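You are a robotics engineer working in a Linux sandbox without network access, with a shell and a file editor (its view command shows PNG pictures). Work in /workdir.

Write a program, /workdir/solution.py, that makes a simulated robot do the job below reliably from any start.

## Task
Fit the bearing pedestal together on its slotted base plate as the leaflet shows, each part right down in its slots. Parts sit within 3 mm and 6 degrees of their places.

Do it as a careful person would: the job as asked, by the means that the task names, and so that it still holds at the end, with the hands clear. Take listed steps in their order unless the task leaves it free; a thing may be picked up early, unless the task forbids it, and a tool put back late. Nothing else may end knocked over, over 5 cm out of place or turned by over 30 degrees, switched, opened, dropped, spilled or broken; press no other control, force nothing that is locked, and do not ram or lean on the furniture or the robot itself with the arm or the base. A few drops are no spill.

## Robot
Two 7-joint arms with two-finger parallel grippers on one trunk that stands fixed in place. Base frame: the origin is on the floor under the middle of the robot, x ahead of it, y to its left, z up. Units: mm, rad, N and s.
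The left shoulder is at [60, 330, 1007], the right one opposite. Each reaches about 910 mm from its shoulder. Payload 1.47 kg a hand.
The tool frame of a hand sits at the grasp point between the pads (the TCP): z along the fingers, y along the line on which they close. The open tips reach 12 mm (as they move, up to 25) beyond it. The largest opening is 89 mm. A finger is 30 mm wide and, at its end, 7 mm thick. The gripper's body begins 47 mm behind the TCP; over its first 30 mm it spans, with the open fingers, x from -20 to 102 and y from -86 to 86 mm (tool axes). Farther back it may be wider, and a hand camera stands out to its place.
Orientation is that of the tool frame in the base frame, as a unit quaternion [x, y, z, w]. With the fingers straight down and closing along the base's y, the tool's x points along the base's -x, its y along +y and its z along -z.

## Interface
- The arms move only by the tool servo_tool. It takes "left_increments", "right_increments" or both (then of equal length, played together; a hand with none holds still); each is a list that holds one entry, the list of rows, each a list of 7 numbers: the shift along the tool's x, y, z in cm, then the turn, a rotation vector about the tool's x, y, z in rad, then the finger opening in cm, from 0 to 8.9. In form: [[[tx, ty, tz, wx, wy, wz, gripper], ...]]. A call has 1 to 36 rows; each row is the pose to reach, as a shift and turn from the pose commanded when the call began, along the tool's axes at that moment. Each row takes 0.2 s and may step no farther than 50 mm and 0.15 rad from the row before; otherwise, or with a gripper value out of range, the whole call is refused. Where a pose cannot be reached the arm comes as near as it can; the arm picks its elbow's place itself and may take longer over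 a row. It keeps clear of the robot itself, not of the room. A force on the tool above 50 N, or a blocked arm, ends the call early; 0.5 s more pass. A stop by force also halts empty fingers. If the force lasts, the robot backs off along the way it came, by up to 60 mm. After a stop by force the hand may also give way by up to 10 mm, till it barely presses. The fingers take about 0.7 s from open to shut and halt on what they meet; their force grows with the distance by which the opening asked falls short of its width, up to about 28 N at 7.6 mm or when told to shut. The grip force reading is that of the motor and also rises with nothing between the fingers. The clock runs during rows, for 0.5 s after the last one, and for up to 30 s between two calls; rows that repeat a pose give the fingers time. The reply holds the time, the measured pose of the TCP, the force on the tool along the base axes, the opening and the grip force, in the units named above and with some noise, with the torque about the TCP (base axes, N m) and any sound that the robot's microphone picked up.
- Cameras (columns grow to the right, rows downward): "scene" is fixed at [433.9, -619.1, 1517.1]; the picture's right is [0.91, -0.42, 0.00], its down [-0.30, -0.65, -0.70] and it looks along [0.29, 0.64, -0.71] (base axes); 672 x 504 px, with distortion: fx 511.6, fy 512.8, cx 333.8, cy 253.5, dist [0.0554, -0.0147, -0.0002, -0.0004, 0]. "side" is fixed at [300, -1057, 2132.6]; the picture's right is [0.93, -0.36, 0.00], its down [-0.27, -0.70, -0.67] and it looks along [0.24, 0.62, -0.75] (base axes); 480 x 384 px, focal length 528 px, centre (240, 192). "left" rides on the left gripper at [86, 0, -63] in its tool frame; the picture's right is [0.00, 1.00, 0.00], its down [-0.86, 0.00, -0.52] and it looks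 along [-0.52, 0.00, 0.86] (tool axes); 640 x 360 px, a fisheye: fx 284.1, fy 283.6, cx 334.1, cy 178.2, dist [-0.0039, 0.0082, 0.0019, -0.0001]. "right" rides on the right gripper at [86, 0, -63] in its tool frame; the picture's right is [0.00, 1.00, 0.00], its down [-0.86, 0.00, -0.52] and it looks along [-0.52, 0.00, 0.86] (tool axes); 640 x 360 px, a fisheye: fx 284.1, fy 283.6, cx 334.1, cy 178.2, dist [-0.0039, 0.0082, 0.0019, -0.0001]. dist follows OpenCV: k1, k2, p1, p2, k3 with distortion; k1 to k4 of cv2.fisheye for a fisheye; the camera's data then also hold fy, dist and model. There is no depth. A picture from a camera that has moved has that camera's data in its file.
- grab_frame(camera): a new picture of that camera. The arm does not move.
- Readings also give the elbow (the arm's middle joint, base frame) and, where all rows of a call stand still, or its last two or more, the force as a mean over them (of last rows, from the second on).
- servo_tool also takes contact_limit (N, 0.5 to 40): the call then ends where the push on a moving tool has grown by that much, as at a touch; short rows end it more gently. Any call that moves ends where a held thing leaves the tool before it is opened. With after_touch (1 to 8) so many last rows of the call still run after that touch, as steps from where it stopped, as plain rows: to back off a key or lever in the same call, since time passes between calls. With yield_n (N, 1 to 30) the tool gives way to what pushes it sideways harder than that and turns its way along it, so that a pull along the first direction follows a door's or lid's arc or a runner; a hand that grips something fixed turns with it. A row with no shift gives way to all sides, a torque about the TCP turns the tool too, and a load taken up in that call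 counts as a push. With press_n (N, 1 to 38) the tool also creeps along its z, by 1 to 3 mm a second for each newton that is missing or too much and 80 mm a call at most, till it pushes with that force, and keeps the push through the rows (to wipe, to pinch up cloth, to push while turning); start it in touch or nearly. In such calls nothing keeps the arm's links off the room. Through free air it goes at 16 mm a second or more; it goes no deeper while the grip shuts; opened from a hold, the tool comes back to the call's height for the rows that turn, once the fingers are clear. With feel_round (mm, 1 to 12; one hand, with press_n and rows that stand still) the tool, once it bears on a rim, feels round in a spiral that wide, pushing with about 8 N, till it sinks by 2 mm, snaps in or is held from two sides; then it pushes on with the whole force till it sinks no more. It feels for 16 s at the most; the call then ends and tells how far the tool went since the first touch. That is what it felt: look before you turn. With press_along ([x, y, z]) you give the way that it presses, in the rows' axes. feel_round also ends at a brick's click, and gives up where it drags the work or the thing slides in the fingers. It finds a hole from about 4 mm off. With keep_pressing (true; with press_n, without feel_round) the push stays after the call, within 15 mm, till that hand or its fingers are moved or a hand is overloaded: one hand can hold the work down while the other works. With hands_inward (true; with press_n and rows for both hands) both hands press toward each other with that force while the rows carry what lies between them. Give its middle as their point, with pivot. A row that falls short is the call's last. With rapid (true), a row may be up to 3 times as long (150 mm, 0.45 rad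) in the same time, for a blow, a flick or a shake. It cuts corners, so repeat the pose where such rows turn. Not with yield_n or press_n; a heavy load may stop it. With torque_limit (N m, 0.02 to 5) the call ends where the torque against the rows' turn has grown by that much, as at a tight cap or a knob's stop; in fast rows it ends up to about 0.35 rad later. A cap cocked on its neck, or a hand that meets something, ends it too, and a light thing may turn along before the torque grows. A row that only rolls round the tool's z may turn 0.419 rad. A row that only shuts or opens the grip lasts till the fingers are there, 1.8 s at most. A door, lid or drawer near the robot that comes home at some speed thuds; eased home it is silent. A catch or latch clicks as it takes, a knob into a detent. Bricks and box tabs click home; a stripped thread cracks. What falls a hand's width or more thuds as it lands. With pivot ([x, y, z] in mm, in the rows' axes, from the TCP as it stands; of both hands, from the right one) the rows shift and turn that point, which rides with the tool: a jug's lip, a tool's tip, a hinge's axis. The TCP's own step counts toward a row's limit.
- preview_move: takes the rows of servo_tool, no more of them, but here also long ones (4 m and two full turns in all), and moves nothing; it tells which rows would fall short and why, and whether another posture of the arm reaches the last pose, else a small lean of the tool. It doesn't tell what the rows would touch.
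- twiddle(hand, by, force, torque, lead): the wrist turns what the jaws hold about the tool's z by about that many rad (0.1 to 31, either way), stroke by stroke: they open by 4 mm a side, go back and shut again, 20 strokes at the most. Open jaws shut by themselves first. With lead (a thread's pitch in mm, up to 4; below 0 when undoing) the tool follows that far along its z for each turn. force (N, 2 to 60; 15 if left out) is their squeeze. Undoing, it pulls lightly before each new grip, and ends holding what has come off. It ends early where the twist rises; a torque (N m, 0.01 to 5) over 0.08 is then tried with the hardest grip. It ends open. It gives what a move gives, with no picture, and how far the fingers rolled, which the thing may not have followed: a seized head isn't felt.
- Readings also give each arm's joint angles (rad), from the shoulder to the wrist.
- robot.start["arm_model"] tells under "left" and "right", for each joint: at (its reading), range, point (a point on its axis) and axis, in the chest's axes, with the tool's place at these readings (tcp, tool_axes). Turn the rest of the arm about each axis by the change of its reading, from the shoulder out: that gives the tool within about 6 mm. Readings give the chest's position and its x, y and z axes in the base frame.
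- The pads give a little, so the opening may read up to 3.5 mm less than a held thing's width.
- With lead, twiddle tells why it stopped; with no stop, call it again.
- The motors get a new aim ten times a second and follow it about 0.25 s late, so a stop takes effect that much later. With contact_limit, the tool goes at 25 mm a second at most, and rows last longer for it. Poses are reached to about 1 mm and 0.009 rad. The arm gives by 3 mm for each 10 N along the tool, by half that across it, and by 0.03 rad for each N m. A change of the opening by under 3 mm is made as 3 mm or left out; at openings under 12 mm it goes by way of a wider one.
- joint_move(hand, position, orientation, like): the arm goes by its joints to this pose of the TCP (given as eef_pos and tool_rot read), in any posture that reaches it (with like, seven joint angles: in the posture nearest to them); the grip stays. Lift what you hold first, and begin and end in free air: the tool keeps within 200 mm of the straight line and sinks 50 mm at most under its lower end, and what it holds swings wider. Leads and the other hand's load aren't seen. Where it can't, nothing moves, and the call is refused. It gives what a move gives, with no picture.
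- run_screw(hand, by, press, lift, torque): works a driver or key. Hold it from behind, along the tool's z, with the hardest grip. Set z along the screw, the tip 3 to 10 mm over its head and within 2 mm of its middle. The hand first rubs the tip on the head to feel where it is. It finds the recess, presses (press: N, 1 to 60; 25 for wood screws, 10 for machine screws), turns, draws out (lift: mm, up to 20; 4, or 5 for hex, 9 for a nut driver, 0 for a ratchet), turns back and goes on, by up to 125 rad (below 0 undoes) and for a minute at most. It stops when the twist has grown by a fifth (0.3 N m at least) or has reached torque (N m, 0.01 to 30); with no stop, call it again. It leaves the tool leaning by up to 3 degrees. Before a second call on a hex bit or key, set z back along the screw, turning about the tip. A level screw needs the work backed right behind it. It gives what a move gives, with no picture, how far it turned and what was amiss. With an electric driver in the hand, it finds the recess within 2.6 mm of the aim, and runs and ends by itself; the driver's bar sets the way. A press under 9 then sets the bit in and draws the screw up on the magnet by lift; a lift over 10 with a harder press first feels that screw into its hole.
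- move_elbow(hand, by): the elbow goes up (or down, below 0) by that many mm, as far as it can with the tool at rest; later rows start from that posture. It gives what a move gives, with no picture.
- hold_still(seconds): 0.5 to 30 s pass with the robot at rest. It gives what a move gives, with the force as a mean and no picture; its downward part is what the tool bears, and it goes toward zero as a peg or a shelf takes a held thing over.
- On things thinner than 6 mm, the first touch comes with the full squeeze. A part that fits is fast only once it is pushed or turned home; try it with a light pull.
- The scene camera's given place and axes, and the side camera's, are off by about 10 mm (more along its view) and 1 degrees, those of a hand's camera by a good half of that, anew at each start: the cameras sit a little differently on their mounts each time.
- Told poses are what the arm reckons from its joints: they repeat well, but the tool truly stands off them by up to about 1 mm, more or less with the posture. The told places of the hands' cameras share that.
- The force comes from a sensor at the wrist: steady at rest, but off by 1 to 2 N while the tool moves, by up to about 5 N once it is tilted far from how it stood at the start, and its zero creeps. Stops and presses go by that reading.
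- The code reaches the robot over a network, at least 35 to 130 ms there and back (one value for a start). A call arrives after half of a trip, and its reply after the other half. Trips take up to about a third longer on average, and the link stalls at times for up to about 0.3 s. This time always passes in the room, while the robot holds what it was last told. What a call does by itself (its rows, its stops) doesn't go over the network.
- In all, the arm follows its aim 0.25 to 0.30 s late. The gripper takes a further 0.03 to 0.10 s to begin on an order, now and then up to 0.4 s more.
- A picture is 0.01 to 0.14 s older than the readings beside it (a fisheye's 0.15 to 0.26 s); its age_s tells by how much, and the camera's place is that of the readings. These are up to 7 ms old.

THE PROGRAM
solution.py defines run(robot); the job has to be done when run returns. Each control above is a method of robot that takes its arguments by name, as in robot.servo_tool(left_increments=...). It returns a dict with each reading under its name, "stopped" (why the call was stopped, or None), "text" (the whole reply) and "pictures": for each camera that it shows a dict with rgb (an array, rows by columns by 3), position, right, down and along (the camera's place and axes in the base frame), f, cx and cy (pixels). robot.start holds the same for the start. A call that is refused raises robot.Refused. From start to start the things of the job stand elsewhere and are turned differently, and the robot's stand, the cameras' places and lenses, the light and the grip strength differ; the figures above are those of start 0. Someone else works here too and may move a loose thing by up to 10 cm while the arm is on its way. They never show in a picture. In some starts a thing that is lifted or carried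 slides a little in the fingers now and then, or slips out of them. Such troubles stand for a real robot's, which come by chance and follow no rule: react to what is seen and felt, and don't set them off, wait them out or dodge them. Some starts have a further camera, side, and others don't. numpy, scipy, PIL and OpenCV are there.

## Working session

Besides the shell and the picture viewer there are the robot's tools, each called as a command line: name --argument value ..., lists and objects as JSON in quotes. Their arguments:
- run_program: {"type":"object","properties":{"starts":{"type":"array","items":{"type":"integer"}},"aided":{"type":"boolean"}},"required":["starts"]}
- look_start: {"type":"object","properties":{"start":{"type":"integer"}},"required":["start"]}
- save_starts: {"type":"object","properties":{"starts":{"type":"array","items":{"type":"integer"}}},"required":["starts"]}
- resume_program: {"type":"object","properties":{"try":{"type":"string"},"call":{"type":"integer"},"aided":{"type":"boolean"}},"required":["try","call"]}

Start 0 reads:
time: 0.0
left_eef_pos: [470.3, 643.2, 1017.0]
left_tool_rot: [0.0, 1.0, -0.001, -0.001]
left_wrist_force: [0.0, 0.0, 0.0]
left_moment: [0.0, 0.0, 0.0]
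left_grip_width: 88.9
left_grip_force: 0.1
left_joint angles: [-0.602, 0.131, -0.054, 1.738, 0.007, 1.274, 2.485]
left_elbow: [133.1, 384.1, 1291.0]
right_eef_pos: [390.3, -248.9, 1065.5]
right_tool_rot: [0.0, 1.0, 0.001, 0.001]
right_wrist_force: [0.0, 0.0, 0.0]
right_moment: [0.0, 0.0, 0.0]
right_grip_width: 88.9
right_grip_force: 0.1
right_joint angles: [1.295, -0.721, -0.737, 2.18, -0.459, 1.539, -2.429]
right_elbow: [49.0, -497.9, 1253.1]
chest position: [-0.0, 0.1, 1006.9]
chest axes: [[1.0, 0.0, 0.0], [0.0, 1.0, 0.0], [0.0, 0.0, 1.0]]
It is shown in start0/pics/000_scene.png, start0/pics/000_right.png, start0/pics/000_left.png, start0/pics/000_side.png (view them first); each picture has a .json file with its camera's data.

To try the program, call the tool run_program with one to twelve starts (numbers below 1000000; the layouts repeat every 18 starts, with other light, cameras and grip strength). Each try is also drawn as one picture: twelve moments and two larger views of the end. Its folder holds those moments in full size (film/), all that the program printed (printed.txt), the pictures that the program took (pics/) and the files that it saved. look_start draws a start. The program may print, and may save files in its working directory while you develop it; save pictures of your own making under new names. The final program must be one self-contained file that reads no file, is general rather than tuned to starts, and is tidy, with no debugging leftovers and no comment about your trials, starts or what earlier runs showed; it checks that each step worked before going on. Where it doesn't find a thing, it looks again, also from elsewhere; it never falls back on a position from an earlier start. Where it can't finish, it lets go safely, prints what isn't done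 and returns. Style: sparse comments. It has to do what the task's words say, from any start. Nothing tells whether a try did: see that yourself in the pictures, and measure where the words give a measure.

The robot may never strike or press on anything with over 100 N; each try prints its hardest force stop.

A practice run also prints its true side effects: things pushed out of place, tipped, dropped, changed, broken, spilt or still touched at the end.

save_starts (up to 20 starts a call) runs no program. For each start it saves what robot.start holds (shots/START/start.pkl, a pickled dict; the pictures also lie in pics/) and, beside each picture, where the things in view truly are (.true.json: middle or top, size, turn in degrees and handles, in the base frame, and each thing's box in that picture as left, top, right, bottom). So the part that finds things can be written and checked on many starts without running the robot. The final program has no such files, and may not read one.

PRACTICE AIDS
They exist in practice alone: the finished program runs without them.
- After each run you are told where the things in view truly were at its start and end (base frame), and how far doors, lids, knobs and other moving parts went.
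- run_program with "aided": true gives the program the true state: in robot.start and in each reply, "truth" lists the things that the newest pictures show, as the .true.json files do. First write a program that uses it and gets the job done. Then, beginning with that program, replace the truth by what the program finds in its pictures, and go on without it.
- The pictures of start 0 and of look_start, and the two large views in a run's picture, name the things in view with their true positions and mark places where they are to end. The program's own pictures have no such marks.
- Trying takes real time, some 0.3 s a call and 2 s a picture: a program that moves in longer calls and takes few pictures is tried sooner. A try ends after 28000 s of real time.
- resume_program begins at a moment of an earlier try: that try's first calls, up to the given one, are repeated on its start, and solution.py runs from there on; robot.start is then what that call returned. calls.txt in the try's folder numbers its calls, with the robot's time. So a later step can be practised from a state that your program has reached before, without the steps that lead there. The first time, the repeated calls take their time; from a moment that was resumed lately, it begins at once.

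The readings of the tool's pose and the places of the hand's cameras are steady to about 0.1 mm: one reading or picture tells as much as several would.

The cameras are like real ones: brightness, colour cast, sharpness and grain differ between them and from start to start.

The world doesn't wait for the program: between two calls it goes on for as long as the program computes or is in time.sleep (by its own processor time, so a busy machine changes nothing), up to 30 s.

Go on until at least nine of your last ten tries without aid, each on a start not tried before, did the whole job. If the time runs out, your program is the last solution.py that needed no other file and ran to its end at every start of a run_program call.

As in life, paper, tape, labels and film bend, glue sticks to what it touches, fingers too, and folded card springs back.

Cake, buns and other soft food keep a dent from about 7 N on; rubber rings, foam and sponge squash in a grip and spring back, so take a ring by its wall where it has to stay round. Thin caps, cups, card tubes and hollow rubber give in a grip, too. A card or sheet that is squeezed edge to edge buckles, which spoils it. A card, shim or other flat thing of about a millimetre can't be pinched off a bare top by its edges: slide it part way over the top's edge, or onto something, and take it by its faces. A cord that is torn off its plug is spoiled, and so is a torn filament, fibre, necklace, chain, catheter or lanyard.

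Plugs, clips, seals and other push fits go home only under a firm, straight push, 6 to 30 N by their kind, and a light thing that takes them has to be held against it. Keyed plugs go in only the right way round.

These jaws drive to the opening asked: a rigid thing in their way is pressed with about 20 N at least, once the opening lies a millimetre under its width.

```bash
cd /workdir; ls -laR . | head -50; cat start0/pics/*.json; nproc; free -g
```

```text
.:
total 16
drwxr-xr-x  4 agent agent 4096 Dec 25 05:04 .
drwxr-xr-x 22 root  root  4096 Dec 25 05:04 ..
drwxr-xr-x  2 agent agent 4096 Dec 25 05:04 pics
drwxr-xr-x  3 agent agent 4096 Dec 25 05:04 start0

./pics:
total 8
drwxr-xr-x 2 agent agent 4096 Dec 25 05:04 .
drwxr-xr-x 4 agent agent 4096 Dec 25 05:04 ..

./start0:
total 12
drwxr-xr-x 3 agent agent 4096 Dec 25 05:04 .
drwxr-xr-x 4 agent agent 4096 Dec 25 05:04 ..
drwxr-xr-x 2 agent agent 4096 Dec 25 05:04 pics

./start0/pics:
total 1376
drwxr-xr-x 2 agent agent   4096 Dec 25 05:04 .
drwxr-xr-x 3 agent agent   4096 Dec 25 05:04 ..
-rw-r--r-- 1 agent agent    272 Jan  1  1970 000_left.json
-rw-r--r-- 1 agent agent 284561 Jan  1  1970 000_left.png
-rw-r--r-- 1 agent agent    269 Jan  1  1970 000_right.json
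-rw-r--r-- 1 agent agent 338357 Jan  1  1970 000_right.png
-rw-r--r-- 1 agent agent    276 Jan  1  1970 000_scene.json
-rw-r--r-- 1 agent agent 475439 Jan  1  1970 000_scene.png
-rw-r--r-- 1 agent agent    196 Jan  1  1970 000_side.json
-rw-r--r-- 1 agent agent 277459 Jan  1  1970 000_side.png
{"position": [384.9, 644.2, 1080.5], "right": [-0.0003, 1.0, -0.0018], "down": [0.8563, 0.0012, 0.5165], "along": [0.5165, -0.0014, -0.8563], "f": 284.1, "cx": 334.1, "cy": 178.2, "fy": 283.6, "dist": [-0.0039, 0.0082, 0.0019, -0.0001], "model": "fisheye", "age_s": 0.202}{"position": [304.4, -249.4, 1129.1], "right": [0.0005, 1.0, 0.0018], "down": [0.855, -0.0014, 0.5187], "along": [0.5187, 0.0013, -0.855], "f": 284.1, "cx": 334.1, "cy": 178.2, "fy": 283.6, "dist": [-0.0039, 0.0082, 0.0019, -0.0001], "model": "fisheye", "age_s": 0.177}{"position": [433.9, -619.1, 1517.1], "right": [0.907, -0.4211, 0.0], "down": [-0.3006, -0.6475, -0.7003], "along": [0.2949, 0.6352, -0.7138], "f": 511.6, "cx": 333.8, "cy": 253.5, "fy": 512.8, "dist": [0.0554, -0.0147, -0.0002, -0.0004, 0], "model": "radial", "age_s": 0.091}{"position": [300.0, -1057.0, 2132.6], "right": [0.934, -0.3572, 0.0], "down": [-0.2665, -0.6969, -0.6659], "along": [0.2379, 0.6219, -0.7461], "f": 527.5, "cx": 240.0, "cy": 192.0, "age_s": 0.08}2
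               total        used        free      shared  buff/cache   available
Mem:               3           0           3           0           0           3
Swap:              0           0           0
```

View /workdir/start0/pics/000_scene.png

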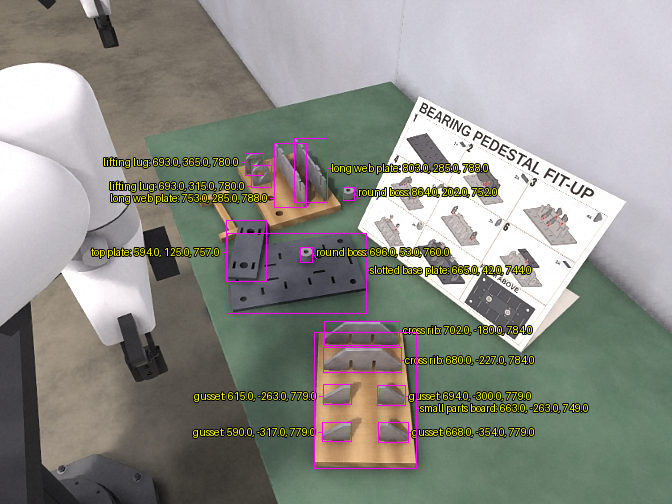

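View /workdir/start0/pics/000_right.png

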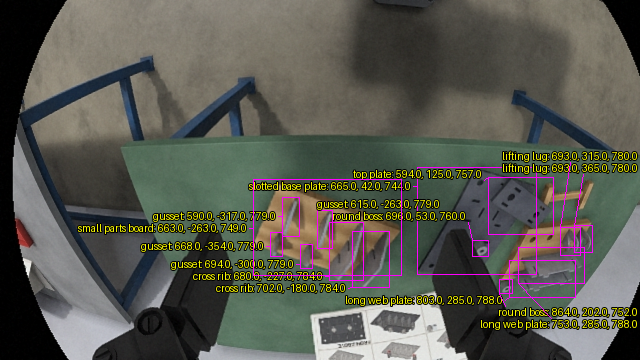

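View /workdir/start0/pics/000_left.png

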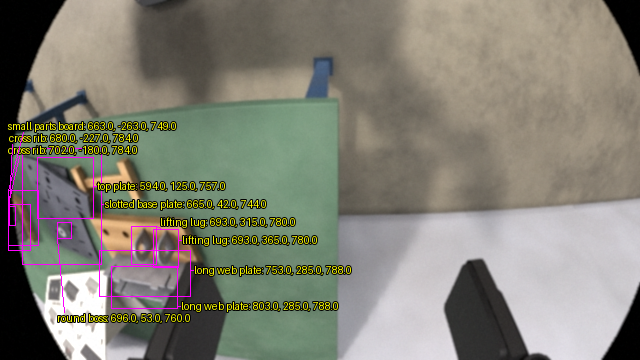

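View /workdir/start0/pics/000_side.png

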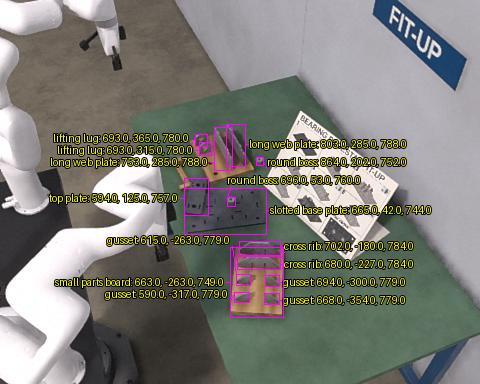

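save_starts --starts '[0,1,2,3,4,5,6,7,8,9,10,11,12,13,14,15,16,17]'

```text
shots/0: start.pkl, pics/000_scene.true.json, pics/000_right.true.json, pics/000_left.true.json, pics/000_side.true.json
shots/1: start.pkl, pics/000_scene.true.json, pics/000_right.true.json, pics/000_left.true.json, pics/000_side.true.json
shots/2: start.pkl, pics/000_scene.true.json, pics/000_right.true.json, pics/000_left.true.json, pics/000_side.true.json
shots/3: start.pkl, pics/000_scene.true.json, pics/000_right.true.json, pics/000_left.true.json, pics/000_side.true.json
shots/4: start.pkl, pics/000_scene.true.json, pics/000_right.true.json, pics/000_left.true.json, pics/000_side.true.json
shots/5: start.pkl, pics/000_scene.true.json, pics/000_right.true.json, pics/000_left.true.json, pics/000_side.true.json
shots/6: start.pkl, pics/000_scene.true.json, pics/000_right.true.json, pics/000_left.true.json, pics/000_side.true.json
shots/7: start.pkl, pics/000_scene.true.json, pics/000_right.true.json, pics/000_left.true.json, pics/000_side.true.json
shots/8: start.pkl, pics/000_scene.true.json, pics/000_right.true.json, pics/000_left.true.json, pics/000_side.true.json
shots/9: start.pkl, pics/000_scene.true.json, pics/000_right.true.json, pics/000_left.true.json, pics/000_side.true.json
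shots/10: start.pkl, pics/000_scene.true.json, pics/000_right.true.json, pics/000_left.true.json, pics/000_side.true.json
shots/11: start.pkl, pics/000_scene.true.json, pics/000_right.true.json, pics/000_left.true.json, pics/000_side.true.json
shots/12: start.pkl, pics/000_scene.true.json, pics/000_right.true.json, pics/000_left.true.json, pics/000_side.true.json
shots/13: start.pkl, pics/000_scene.true.json, pics/000_right.true.json, pics/000_left.true.json, pics/000_side.true.json
shots/14: start.pkl, pics/000_scene.true.json, pics/000_right.true.json, pics/000_left.true.json, pics/000_side.true.json
shots/15: start.pkl, pics/000_scene.true.json, pics/000_right.true.json, pics/000_left.true.json, pics/000_side.true.json
shots/16: start.pkl, pics/000_scene.true.json, pics/000_right.true.json, pics/000_left.true.json, pics/000_side.true.json
shots/17: start.pkl, pics/000_scene.true.json, pics/000_right.true.json, pics/000_left.true.json, pics/000_side.true.json
```

look_start --start 1

```text
time: 0.0
left_eef_pos: [441.4, 300.4, 1041.1]
left_tool_rot: [0.001, 1.0, 0.0, 0.001]
left_wrist_force: [0.0, 0.0, 0.0]
left_moment: [0.0, 0.0, 0.0]
left_grip_width: 88.8
left_grip_force: 0.1
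left_joint angles: [1.218, -0.595, -0.887, 2.136, -0.454, 1.424, -2.648]
left_elbow: [51.1, 471.9, 1267.9]
right_eef_pos: [470.6, -642.8, 1023.6]
right_tool_rot: [0.0, 1.0, 0.0, 0.0]
right_wrist_force: [0.0, 0.0, 0.0]
right_moment: [0.0, 0.0, 0.0]
right_grip_width: 88.8
right_grip_force: 0.1
right_joint angles: [-0.435, 0.131, -0.234, 1.723, 0.031, 1.29, 2.468]
right_elbow: [135.9, -377.9, 1291.0]
chest position: [-0.1, -0.1, 1006.9]
chest axes: [[1.0, 0.0, 0.0], [0.0, 1.0, 0.0], [0.0, 0.0, 1.0]]
pictures: runs/002_start1/pics/000_scene.png, runs/002_start1/pics/000_right.png, runs/002_start1/pics/000_left.png, runs/002_start1/pics/000_side.png
```

```bash
cd /workdir; ls -R shots/0 runs; python3 -c "
import json
print(json.dumps(json.load(open('shots/0/pics/000_scene.true.json')),indent=None))
import pickle
d=pickle.load(open('shots/0/start.pkl','rb'))
for k,v in d.items():
    if k!='pictures': print(k,':',v)
for k,v in d['pictures'].items(): print(k,{a:(b if a!='rgb' else b.shape) for a,b in v.items()})
"; python3 -c "import cv2,scipy,numpy,sys;print(cv2.__version__,scipy.__version__,numpy.__version__,sys.version)"; pip list 2>/dev/null
```

```text
runs:
002_start1

runs/002_start1:
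pics

runs/002_start1/pics:
000_left.json
000_left.png
000_right.json
000_right.png
000_scene.json
000_scene.png
000_side.json
000_side.png

shots/0:
pics
start.pkl

shots/0/pics:
000_left.json
000_left.png
000_left.true.json
000_right.json
000_right.png
000_right.true.json
000_scene.json
000_scene.png
000_scene.true.json
000_side.json
000_side.png
000_side.true.json
{"time_s": 0.0, "things": [{"name": "slotted base plate", "centre": [665.0, 42.0, 744.0], "size": [260.0, 160.0, 8.0], "yaw": 167.0, "tilt": 0, "foot_top_z": [740.0, 748.0], "box": [227, 233, 366, 313]}, {"name": "long web plate", "centre": [803.0, 285.0, 788.0], "size": [180.0, 5.0, 74.0], "yaw": -90.0, "tilt": 0, "foot_top_z": [751.0, 825.0], "box": [294, 138, 327, 202]}, {"name": "cross rib", "centre": [702.0, -180.0, 784.0], "size": [130.0, 5.0, 67.0], "yaw": -25.0, "tilt": 0, "foot_top_z": [751.0, 818.0], "box": [324, 321, 399, 345]}, {"name": "lifting lug", "centre": [693.0, 365.0, 780.0], "size": [44.0, 5.0, 59.0], "yaw": 0.0, "tilt": 0, "foot_top_z": [751.0, 810.0], "box": [245, 153, 263, 175]}, {"name": "round boss", "centre": [864.0, 202.0, 752.0], "size": [26.0, 26.0, 25.0], "yaw": 83.0, "tilt": 0, "foot_top_z": [740.0, 765.0], "box": [343, 187, 354, 200]}, {"name": "long web plate", "centre": [753.0, 285.0, 788.0], "size": [180.0, 5.0, 74.0], "yaw": -90.0, "tilt": 0, "foot_top_z": [751.0, 825.0], "box": [274, 143, 306, 207]}, {"name": "cross rib", "centre": [680.0, -227.0, 784.0], "size": [130.0, 5.0, 67.0], "yaw": -25.0, "tilt": 0, "foot_top_z": [751.0, 818.0], "box": [323, 347, 401, 372]}, {"name": "lifting lug", "centre": [693.0, 315.0, 780.0], "size": [44.0, 5.0, 59.0], "yaw": 0.0, "tilt": 0, "foot_top_z": [751.0, 810.0], "box": [251, 165, 271, 187]}, {"name": "round boss", "centre": [696.0,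 53.0, 760.0], "size": [26.0, 26.0, 25.0], "yaw": 74.0, "tilt": 0, "foot_top_z": [748.0, 773.0], "box": [300, 247, 312, 262]}, {"name": "gusset", "centre": [694.0, -300.0, 779.0], "size": [43.0, 5.0, 57.0], "yaw": -25.0, "tilt": 0, "foot_top_z": [751.0, 808.0], "box": [377, 385, 405, 405]}, {"name": "gusset", "centre": [668.0, -354.0, 779.0], "size": [43.0, 5.0, 57.0], "yaw": -25.0, "tilt": 0, "foot_top_z": [751.0, 808.0], "box": [378, 422, 408, 442]}, {"name": "gusset", "centre": [615.0, -263.0, 779.0], "size": [43.0, 5.0, 57.0], "yaw": 155.0, "tilt": 0, "foot_top_z": [751.0, 808.0], "box": [323, 384, 351, 404]}, {"name": "gusset", "centre": [590.0, -317.0, 779.0], "size": [43.0, 5.0, 57.0], "yaw": 155.0, "tilt": 0, "foot_top_z": [751.0, 808.0], "box": [322, 422, 351, 441]}, {"name": "top plate", "centre": [594.0, 125.0, 757.0], "size": [156.0, 58.0, 8.0], "yaw": -117.0, "tilt": 3, "foot_top_z": [748.0, 765.0], "box": [226, 220, 266, 281]}, {"name": "small parts board", "centre": [663.0, -263.0, 749.0], "size": [230.0, 150.0, 18.0], "yaw": -115.0, "tilt": 0, "foot_top_z": [740.0, 758.0], "box": [314, 332, 416, 468]}]}
stopped : None
text : time: 0.0
left_eef_pos: [470.3, 643.2, 1017.0]
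left_tool_rot: [0.0, 1.0, -0.001, -0.001]
left_wrist_force: [0.0, 0.0, 0.0]
left_moment: [0.0, 0.0, 0.0]
left_grip_width: 88.9
left_grip_force: 0.1
left_joint angles: [-0.602, 0.131, -0.054, 1.738, 0.007, 1.274, 2.485]
left_elbow: [133.1, 384.1, 1291.0]
right_eef_pos: [390.3, -248.9, 1065.5]
right_tool_rot: [0.0, 1.0, 0.001, 0.001]
right_wrist_force: [0.0, 0.0, 0.0]
right_moment: [0.0, 0.0, 0.0]
right_grip_width: 88.9
right_grip_force: 0.1
right_joint angles: [1.295, -0.721, -0.737, 2.18, -0.459, 1.539, -2.429]
right_elbow: [49.0, -497.9, 1253.1]
chest position: [-0.0, 0.1, 1006.9]
chest axes: [[1.0, 0.0, 0.0], [0.0, 1.0, 0.0], [0.0, 0.0, 1.0]]
time : 0.0
left_eef_pos : [470.3, 643.2, 1017.0]
left_tool_rot : [0.0, 1.0, -0.001, -0.001]
left_wrist_force : [0.0, 0.0, 0.0]
left_moment : [0.0, 0.0, 0.0]
left_grip_width : 88.9
left_grip_force : 0.1
left_joint angles : [-0.602, 0.131, -0.054, 1.738, 0.007, 1.274, 2.485]
left_elbow : [133.1, 384.1, 1291.0]
right_eef_pos : [390.3, -248.9, 1065.5]
right_tool_rot : [0.0, 1.0, 0.001, 0.001]
right_wrist_force : [0.0, 0.0, 0.0]
right_moment : [0.0, 0.0, 0.0]
right_grip_width : 88.9
right_grip_force : 0.1
right_joint angles : [1.295, -0.721, -0.737, 2.18, -0.459, 1.539, -2.429]
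right_elbow : [49.0, -497.9, 1253.1]
chest position : [-0.0, 0.1, 1006.9]
chest axes : [[1.0, 0.0, 0.0], [0.0, 1.0, 0.0], [0.0, 0.0, 1.0]]
arm_model : {'left': {'at': [-0.60196, 0.1316, -0.05341, 1.73782, 0.00733, 1.27444, 2.485], 'range': [[-3.05433, 3.05433], [-2.02458, 2.05949], [-3.05433, 3.05433], [-0.05236, 3.15905], [-3.05433, 3.05433], [-1.65806, 3.10669], [-3.05433, 3.05433]], 'point': [[60.0, 330.0, 0.0], [60.0, 330.0, 0.0], [91.7, 351.8, 290.5], [132.9, 383.5, 283.6], [410.5, 596.9, 256.9], [410.5, 596.9, 256.9], [470.5, 643.3, 159.8]], 'axis': [[0.0, 0.0, -1.0], [-0.5663, 0.8242, 0.0], [-0.1081, -0.0743, -0.9914], [-0.6091, 0.793, 0.007], [-0.7567, -0.5838, 0.2941], [-0.6108, 0.7918, 0.0], [0.0017, 0.0012, 1.0]], 'slides': [False, False, False, False, False, False, False], 'tcp': [470.3, 643.1, 10.0], 'tool_axes': [[-1.0, -0.0005, 0.0017], [-0.0005, 1.0, -0.0012], [-0.0017, -0.0012, -1.0]]}, 'right': {'at': [1.29556, -0.72169, -0.73723, 2.18027, -0.45937, 1.5399, -2.4295], 'range': [[-3.05433, 3.05433], [-2.02458, 2.05949], [-3.05433, 3.05433], [-0.05236, 3.15905], [-3.05433, 3.05433], [-1.65806, 3.10669], [-3.05433, 3.05433]], 'point': [[60.0, -330.0, 0.0], [60.0, -330.0, 0.0], [7.4, -516.3, 220.0], [49.3, -497.8, 245.6], [332.6, -299.1, 305.2], [332.6, -299.1, 305.2], [390.3, -249.2, 208.4]], 'axis': [[0.0, 0.0, 1.0], [-0.9624, 0.2718, 0.0], [-0.1796, -0.6358, 0.7507], [-0.5752, 0.6869, 0.4442], [0.7571, 0.6526, -0.0287], [-0.6529, 0.7575, 0.0011], [0.001, 0.0023, -1.0]], 'slides': [False, False, False, False, False, False, False], 'tcp': [390.4, -248.9, 58.6], 'tool_axes': [[-1.0, 0.0007, -0.001], [0.0007, 1.0, 0.0023], [0.001, 0.0023, -1.0]]}}
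scene {'position': array([ 433.9, -619.1, 1517.1]), 'right': array([ 0.907 , -0.4211,  0.    ]), 'down': array([-0.3006, -0.6475, -0.7003]), 'along': array([ 0.2949,  0.6352, -0.7138]), 'f': 511.6, 'cx': 333.8, 'cy': 253.5, 'fy': 512.8, 'dist': array([ 0.0554, -0.0147, -0.0002, -0.0004,  0.    ]), 'model': 'radial', 'age_s': 0.091, 'rgb': (504, 672, 3)}
right {'position': array([ 304.4, -249.4, 1129.1]), 'right': array([5.0e-04, 1.0e+00, 1.8e-03]), 'down': array([ 0.855 , -0.0014,  0.5187]), 'along': array([ 0.5187,  0.0013, -0.855 ]), 'f': 284.1, 'cx': 334.1, 'cy': 178.2, 'fy': 283.6, 'dist': array([-0.0039,  0.0082,  0.0019, -0.0001]), 'model': 'fisheye', 'age_s': 0.177, 'rgb': (360, 640, 3)}
left {'position': array([ 384.9,  644.2, 1080.5]), 'right': array([-3.0e-04,  1.0e+00, -1.8e-03]), 'down': array([0.8563, 0.0012, 0.5165]), 'along': array([ 0.5165, -0.0014, -0.8563]), 'f': 284.1, 'cx': 334.1, 'cy': 178.2, 'fy': 283.6, 'dist': array([-0.0039,  0.0082,  0.0019, -0.0001]), 'model': 'fisheye', 'age_s': 0.202, 'rgb': (360, 640, 3)}
side {'position': array([  300. , -1057. ,  2132.6]), 'right': array([ 0.934 , -0.3572,  0.    ]), 'down': array([-0.2665, -0.6969, -0.6659]), 'along': array([ 0.2379,  0.6219, -0.7461]), 'f': 527.5, 'cx': 240.0, 'cy': 192.0, 'age_s': 0.08, 'rgb': (384, 480, 3)}
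4.12.0 1.16.1 2.3.5 3.13.15 (main, Aug  5 2026, 12:25:43) [GCC 15.3.0]
```

View /workdir/shots/0/pics/000_scene.png

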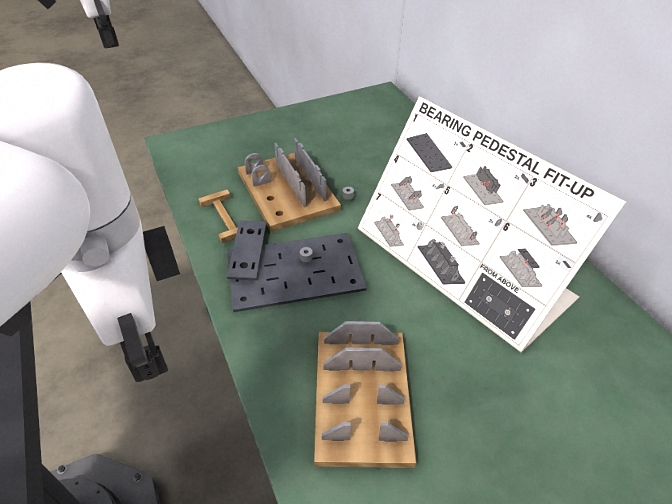

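View /workdir/runs/002_start1/pics/000_scene.png

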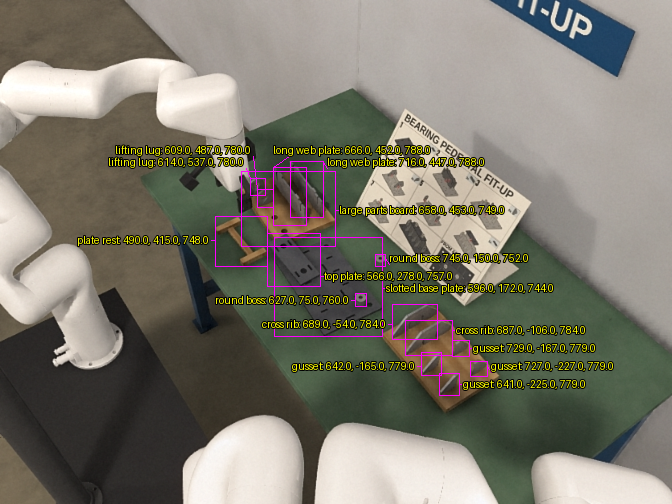

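```bash
cd /workdir; cat > dump.py <<'E'
import json,glob,pickle,sys
for s in range(18):
    th={}
    for f in glob.glob(f'shots/{s}/pics/*.true.json'):
        for t in json.load(open(f))['things']:
            th[(t['name'],tuple(t['centre']))]=t
    d=pickle.load(open(f'shots/{s}/start.pkl','rb'))
    print('==',s,list(d['pictures']),d['left_eef_pos'],d['right_eef_pos'],d['chest position'],d['pictures']['scene']['position'])
    for k in sorted(th):
        t=th[k]
        if s<2 or t['name'] in ('slotted base plate','top plate','round boss','plate rest','large parts board','small parts board') or t['name'] not in ('gusset','cross rib','long web plate','lifting lug'):
            print('  ',t['name'],t['centre'],t['size'] if s<2 else '',t['yaw'],t['tilt'],t['foot_top_z'],{k:v for k,v in t.items() if k not in('name','centre','size','yaw','tilt','foot_top_z','box')} or '')
E
python3 dump.py
python3 -c "
from PIL import Image
for k in range(3):
    W=Image.new('RGB',(672*3,504*2))
    for i in range(6):
        W.paste(Image.open(f'shots/{k*6+i}/pics/000_scene.png'),(672*(i%3),504*(i//3)))
    W.save(f'pics/m{k}.png')
"
```

```text
== 0 ['scene', 'right', 'left', 'side'] [470.3, 643.2, 1017.0] [390.3, -248.9, 1065.5] [-0.0, 0.1, 1006.9] [ 433.9 -619.1 1517.1]
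   cross rib [680.0, -227.0, 784.0] [130.0, 5.0, 67.0] -25.0 0 [751.0, 818.0] 
   cross rib [702.0, -180.0, 784.0] [130.0, 5.0, 67.0] -25.0 0 [751.0, 818.0] 
   gusset [590.0, -317.0, 779.0] [43.0, 5.0, 57.0] 155.0 0 [751.0, 808.0] 
   gusset [615.0, -263.0, 779.0] [43.0, 5.0, 57.0] 155.0 0 [751.0, 808.0] 
   gusset [668.0, -354.0, 779.0] [43.0, 5.0, 57.0] -25.0 0 [751.0, 808.0] 
   gusset [694.0, -300.0, 779.0] [43.0, 5.0, 57.0] -25.0 0 [751.0, 808.0] 
   lifting lug [693.0, 315.0, 780.0] [44.0, 5.0, 59.0] 0.0 0 [751.0, 810.0] 
   lifting lug [693.0, 365.0, 780.0] [44.0, 5.0, 59.0] 0.0 0 [751.0, 810.0] 
   long web plate [753.0, 285.0, 788.0] [180.0, 5.0, 74.0] -90.0 0 [751.0, 825.0] 
   long web plate [803.0, 285.0, 788.0] [180.0, 5.0, 74.0] -90.0 0 [751.0, 825.0] 
   round boss [696.0, 53.0, 760.0] [26.0, 26.0, 25.0] 74.0 0 [748.0, 773.0] 
   round boss [864.0, 202.0, 752.0] [26.0, 26.0, 25.0] 83.0 0 [740.0, 765.0] 
   slotted base plate [665.0, 42.0, 744.0] [260.0, 160.0, 8.0] 167.0 0 [740.0, 748.0] 
   small parts board [663.0, -263.0, 749.0] [230.0, 150.0, 18.0] -115.0 0 [740.0, 758.0] 
   top plate [594.0, 125.0, 757.0] [156.0, 58.0, 8.0] -117.0 3 [748.0, 765.0] 
== 1 ['scene', 'right', 'left', 'side'] [441.4, 300.4, 1041.1] [470.6, -642.8, 1023.6] [-0.1, -0.1, 1006.9] [  12.  -670.5 2046.9]
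   cross rib [687.0, -106.0, 784.0] [130.0, 5.0, 67.0] -2.0 0 [751.0, 818.0] 
   cross rib [689.0, -54.0, 784.0] [130.0, 5.0, 67.0] -2.0 0 [751.0, 818.0] 
   gusset [641.0, -225.0, 779.0] [43.0, 5.0, 57.0] 178.0 0 [751.0, 808.0] 
   gusset [642.0, -165.0, 779.0] [43.0, 5.0, 57.0] 178.0 0 [751.0, 808.0] 
   gusset [727.0, -227.0, 779.0] [43.0, 5.0, 57.0] -2.0 0 [751.0, 808.0] 
   gusset [729.0, -167.0, 779.0] [43.0, 5.0, 57.0] -2.0 0 [751.0, 808.0] 
   large parts board [658.0, 453.0, 749.0] [230.0, 170.0, 18.0] -95.0 0 [740.0, 758.0] 
   lifting lug [609.0, 487.0, 780.0] [44.0, 5.0, 59.0] -5.0 0 [751.0, 810.0] 
   lifting lug [614.0, 537.0, 780.0] [44.0, 5.0, 59.0] -5.0 0 [751.0, 810.0] 
   long web plate [666.0, 452.0, 788.0] [180.0, 5.0, 74.0] -95.0 0 [751.0, 825.0] 
   long web plate [716.0, 447.0, 788.0] [180.0, 5.0, 74.0] -95.0 0 [751.0, 825.0] 
   plate rest [490.0, 415.0, 748.0] [148.0, 70.0, 16.0] -90.0 0 [740.0, 756.0] 
   round boss [627.0, 75.0, 760.0] [26.0, 26.0, 25.0] 12.0 0 [748.0, 773.0] 
   round boss [745.0, 150.0, 752.0] [26.0, 26.0, 25.0] 96.0 0 [740.0, 765.0] 
   slotted base plate [596.0, 172.0, 744.0] [260.0, 160.0, 8.0] -95.0 0 [740.0, 748.0] 
   top plate [566.0, 278.0, 757.0] [156.0, 58.0, 8.0] 90.0 4 [748.0, 767.0] 
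== 2 ['scene', 'right', 'left', 'side'] [445.0, 126.5, 1029.4] [462.1, -253.7, 995.3] [-0.0, 0.1, 1006.9] [ 329.6  722.  1382.6]
   plate rest [540.0, 315.0, 748.0]  -90.0 0 [740.0, 756.0] 
   round boss [448.0, 160.0, 752.0]  -19.0 0 [740.0, 765.0] 
   round boss [585.0, -14.0, 760.0]  -170.0 0 [748.0, 773.0] 
   slotted base plate [667.0, 17.0, 744.0]  -20.0 0 [740.0, 748.0] 
   small parts board [553.0, -246.0, 749.0]  -80.0 0 [740.0, 758.0] 
   top plate [612.0, 145.0, 757.0]  -88.0 4 [748.0, 767.0] 
== 3 ['scene', 'right', 'left', 'side'] [427.6, 175.9, 1017.6] [453.7, -663.2, 1024.9] [-0.0, 0.1, 1007.0] [ 254.3 -738.  1700. ]
   plate rest [510.0, 442.0, 748.0]  -100.0 0 [740.0, 756.0] 
   round boss [540.0, 205.0, 760.0]  -36.0 0 [748.0, 773.0] 
   round boss [745.0, 102.0, 752.0]  23.0 0 [740.0, 765.0] 
   slotted base plate [564.0, 142.0, 744.0]  -98.0 0 [740.0, 748.0] 
   top plate [463.0, 354.0, 755.0]  124.0 23 [740.0, 770.0] 
== 4 ['scene', 'right', 'left', 'side'] [426.3, 179.5, 1074.1] [424.4, -185.8, 1052.5] [-0.0, -0.1, 1006.8] [  32.4 -875.1 2150.8]
   plate rest [546.0, 292.0, 748.0]  -92.0 0 [740.0, 756.0] 
   round boss [474.0, 373.0, 752.0]  70.0 0 [740.0, 765.0] 
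   round boss [738.0, 52.0, 760.0]  30.0 0 [748.0, 773.0] 
   slotted base plate [664.0, 29.0, 744.0]  -91.0 0 [740.0, 748.0] 
   small parts board [606.0, -279.0, 749.0]  -92.0 0 [740.0, 758.0] 
   top plate [519.0, 264.0, 756.0]  177.0 11 [740.0, 771.0] 
== 5 ['scene', 'right', 'left', 'side'] [455.2, 84.8, 990.0] [553.6, -345.5, 981.1] [0.0, 0.0, 1006.9] [ 404.2  621.9 1549.9]
   plate rest [522.0, 247.0, 748.0]  -102.0 0 [740.0, 756.0] 
   round boss [536.0, 336.0, 752.0]  -168.0 0 [740.0, 765.0] 
   round boss [806.0, -34.0, 752.0]  4.0 0 [740.0, 765.0] 
   slotted base plate [605.0, -59.0, 744.0]  174.0 0 [740.0, 748.0] 
   small parts board [626.0, -351.0, 749.0]  -69.0 0 [740.0, 758.0] 
   top plate [520.0, 41.0, 751.0]  -125.0 5 [740.0, 762.0] 
== 6 ['scene', 'right', 'left', 'side'] [459.0, 57.1, 984.0] [464.5, -321.6, 1032.3] [-0.1, -0.1, 1006.9] [ 662.8  555.7 1557.2]
   plate rest [490.0, 215.0, 748.0]  -90.0 0 [740.0, 756.0] 
   round boss [668.0, -31.0, 760.0]  42.0 0 [748.0, 773.0] 
   round boss [766.0, 39.0, 752.0]  13.0 0 [740.0, 765.0] 
   slotted base plate [604.0, -31.0, 744.0]  -14.0 0 [740.0, 748.0] 
   small parts board [625.0, -326.0, 749.0]  -61.0 0 [740.0, 758.0] 
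   top plate [577.0, 96.0, 758.0]  55.0 4 [748.0, 768.0] 
== 7 ['scene', 'right', 'left', 'side'] [412.4, 209.5, 1052.2] [436.0, -155.6, 1073.0] [0.1, -0.2, 1007.0] [ 354.   784.8 1338. ]
   plate rest [490.0, 365.0, 748.0]  -90.0 0 [740.0, 756.0] 
   round boss [578.0, 206.0, 752.0]  -18.0 0 [740.0, 765.0] 
   round boss [657.0, 177.0, 752.0]  -171.0 0 [740.0, 765.0] 
   slotted base plate [601.0, 41.0, 744.0]  -173.0 0 [740.0, 748.0] 
   small parts board [645.0, -195.0, 749.0]  -97.0 0 [740.0, 758.0] 
   top plate [438.0, 199.0, 744.0]  -69.0 0 [740.0, 748.0] 
== 8 ['scene', 'right', 'left', 'side'] [428.5, 174.1, 1014.0] [420.1, -194.0, 1023.7] [-0.1, 0.1, 1006.9] [ 321.5  801.  1341.1]
   plate rest [455.0, 307.0, 748.0]  -100.0 0 [740.0, 756.0] 
   round boss [497.0, 473.0, 752.0]  -149.0 0 [740.0, 765.0] 
   round boss [647.0, 193.0, 752.0]  -31.0 0 [740.0, 765.0] 
   slotted base plate [581.0, 65.0, 744.0]  176.0 0 [740.0, 748.0] 
   small parts board [677.0, -171.0, 749.0]  -84.0 0 [740.0, 758.0] 
   top plate [420.0, 252.0, 760.0]  -28.0 0 [755.0, 764.0] 
== 9 ['scene', 'right', 'left', 'side'] [427.3, 176.9, 1045.9] [458.3, -658.4, 1026.9] [-0.2, -0.1, 1007.2] [ 423.2  554.8 1771.6]
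   plate rest [565.0, 424.0, 748.0]  -80.0 0 [740.0, 756.0] 
   round boss [608.0, 206.0, 752.0]  6.0 90 [735.0, 769.0] 
   round boss [870.0, 475.0, 752.0]  169.0 0 [740.0, 765.0] 
   slotted base plate [688.0, 111.0, 744.0]  -171.0 0 [740.0, 748.0] 
   top plate [588.0, 344.0, 758.0]  80.0 10 [740.0, 777.0] 
== 10 ['scene', 'right', 'left', 'side'] [329.5, 626.6, 996.6] [465.4, -649.2, 976.3] [0.1, 0.1, 1006.9] [ 152.7  673.4 1702.2]
   plate rest [583.0, 419.0, 748.0]  -100.0 0 [740.0, 756.0] 
   round boss [503.0, 296.0, 752.0]  -56.0 0 [740.0, 765.0] 
   round boss [709.0, 167.0, 760.0]  34.0 0 [748.0, 773.0] 
   slotted base plate [732.0, 159.0, 744.0]  -170.0 0 [740.0, 748.0] 
   top plate [588.0, 487.0, 760.0]  -82.0 0 [756.0, 764.0] 
== 11 ['scene', 'right', 'left', 'side'] [452.3, 100.9, 980.5] [410.8, -213.2, 1070.9] [0.1, 0.2, 1007.0] [ 904.7  639.6 1534. ]
   plate rest [490.0, 315.0, 748.0]  -90.0 0 [740.0, 756.0] 
   round boss [708.0, 146.0, 752.0]  -43.0 0 [740.0, 765.0] 
   round boss [714.0, -45.0, 752.0]  -119.0 0 [740.0, 765.0] 
   slotted base plate [561.0, 46.0, 744.0]  -81.0 0 [740.0, 748.0] 
   small parts board [520.0, -260.0, 749.0]  -84.0 0 [740.0, 758.0] 
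   top plate [514.0, 131.0, 752.0]  -25.0 0 [748.0, 756.0] 
== 12 ['scene', 'right', 'left', 'side'] [448.9, 115.2, 1035.3] [486.6, -360.8, 984.9] [-0.0, 0.0, 1006.9] [ 106.7  812.2 2237.6]
   plate rest [484.0, 280.0, 748.0]  -111.0 0 [740.0, 756.0] 
   round boss [604.0, -75.0, 760.0]  84.0 0 [748.0, 773.0] 
   round boss [758.0, 22.0, 752.0]  81.0 90 [735.0, 769.0] 
   slotted base plate [571.0, -11.0, 744.0]  -17.0 0 [740.0, 748.0] 
   small parts board [688.0, -322.0, 749.0]  -82.0 0 [740.0, 758.0] 
   top plate [468.0, 212.0, 760.0]  -84.0 0 [755.0, 764.0] 
== 13 ['scene', 'right', 'left', 'side'] [341.2, 615.4, 995.4] [422.3, -189.2, 1075.5] [-0.1, -0.0, 1007.1] [ 403.7 -565.2 1452.8]
   round boss [691.0, 201.0, 752.0]  -96.0 0 [740.0, 765.0] 
   round boss [739.0, 170.0, 760.0]  -98.0 0 [748.0, 773.0] 
   slotted base plate [640.0, 100.0, 744.0]  3.0 0 [740.0, 748.0] 
   small parts board [631.0, -134.0, 749.0]  -79.0 0 [740.0, 758.0] 
   top plate [517.0, 248.0, 755.0]  -115.0 22 [740.0, 769.0] 
== 14 ['scene', 'right', 'left', 'side'] [431.7, 167.9, 1075.3] [417.0, -201.3, 1076.3] [-0.1, 0.0, 1007.1] [ 377.9  741.9 1454.3]
   plate rest [540.0, 315.0, 748.0]  -90.0 0 [740.0, 756.0] 
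   round boss [657.0, 62.0, 760.0]  119.0 0 [748.0, 773.0] 
   round boss [782.0, 97.0, 752.0]  136.0 0 [740.0, 765.0] 
   slotted base plate [623.0, 42.0, 744.0]  -156.0 0 [740.0, 748.0] 
   small parts board [704.0, -221.0, 749.0]  -89.0 0 [740.0, 758.0] 
   top plate [547.0, 127.0, 750.0]  87.0 4 [740.0, 760.0] 
== 15 ['scene', 'right', 'left', 'side'] [448.7, 112.8, 1025.0] [473.1, -248.1, 1018.1] [-0.0, 0.1, 1007.2] [ 778.6 -679.9 1444.6]
   plate rest [499.0, 316.0, 748.0]  -77.0 0 [740.0, 756.0] 
   round boss [454.0, 195.0, 752.0]  -61.0 0 [740.0, 765.0] 
   round boss [819.0, 404.0, 752.0]  -145.0 0 [740.0, 765.0] 
   slotted base plate [661.0, 14.0, 744.0]  -23.0 0 [740.0, 748.0] 
   small parts board [606.0, -269.0, 749.0]  -72.0 0 [740.0, 758.0] 
   top plate [462.0, 366.0, 760.0]  113.0 6 [747.0, 772.0] 
== 16 ['scene', 'right', 'left', 'side'] [432.6, 163.9, 1060.2] [330.3, -625.9, 1037.6] [0.0, -0.1, 1007.1] [ 139.9 -662.  1660. ]
   large parts board [646.0, 329.0, 749.0]  -99.0 0 [740.0, 758.0] 
   plate rest [489.0, 292.0, 748.0]  -92.0 0 [740.0, 756.0] 
   round boss [427.0, 42.0, 752.0]  9.0 0 [740.0, 765.0] 
   round boss [498.0, 35.0, 752.0]  159.0 0 [740.0, 765.0] 
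   slotted base plate [592.0, 36.0, 744.0]  -83.0 0 [740.0, 748.0] 
   top plate [430.0, 336.0, 754.0]  -105.0 20 [740.0, 767.0] 
== 17 ['scene', 'right', 'left', 'side'] [432.2, 165.6, 1014.7] [547.0, -333.9, 994.4] [0.1, 0.0, 1007.2] [ 750.1  775.9 1430.8]
   plate rest [425.0, 313.0, 748.0]  -117.0 0 [740.0, 756.0] 
   round boss [576.0, 234.0, 752.0]  -136.0 0 [740.0, 765.0] 
   round boss [745.0, 360.0, 752.0]  149.0 0 [740.0, 765.0] 
   slotted base plate [509.0, 54.0, 744.0]  13.0 0 [740.0, 748.0] 
   small parts board [561.0, -234.0, 749.0]  -115.0 0 [740.0, 758.0] 
   top plate [403.0, 386.0, 754.0]  -113.0 20 [740.0, 767.0] 
```

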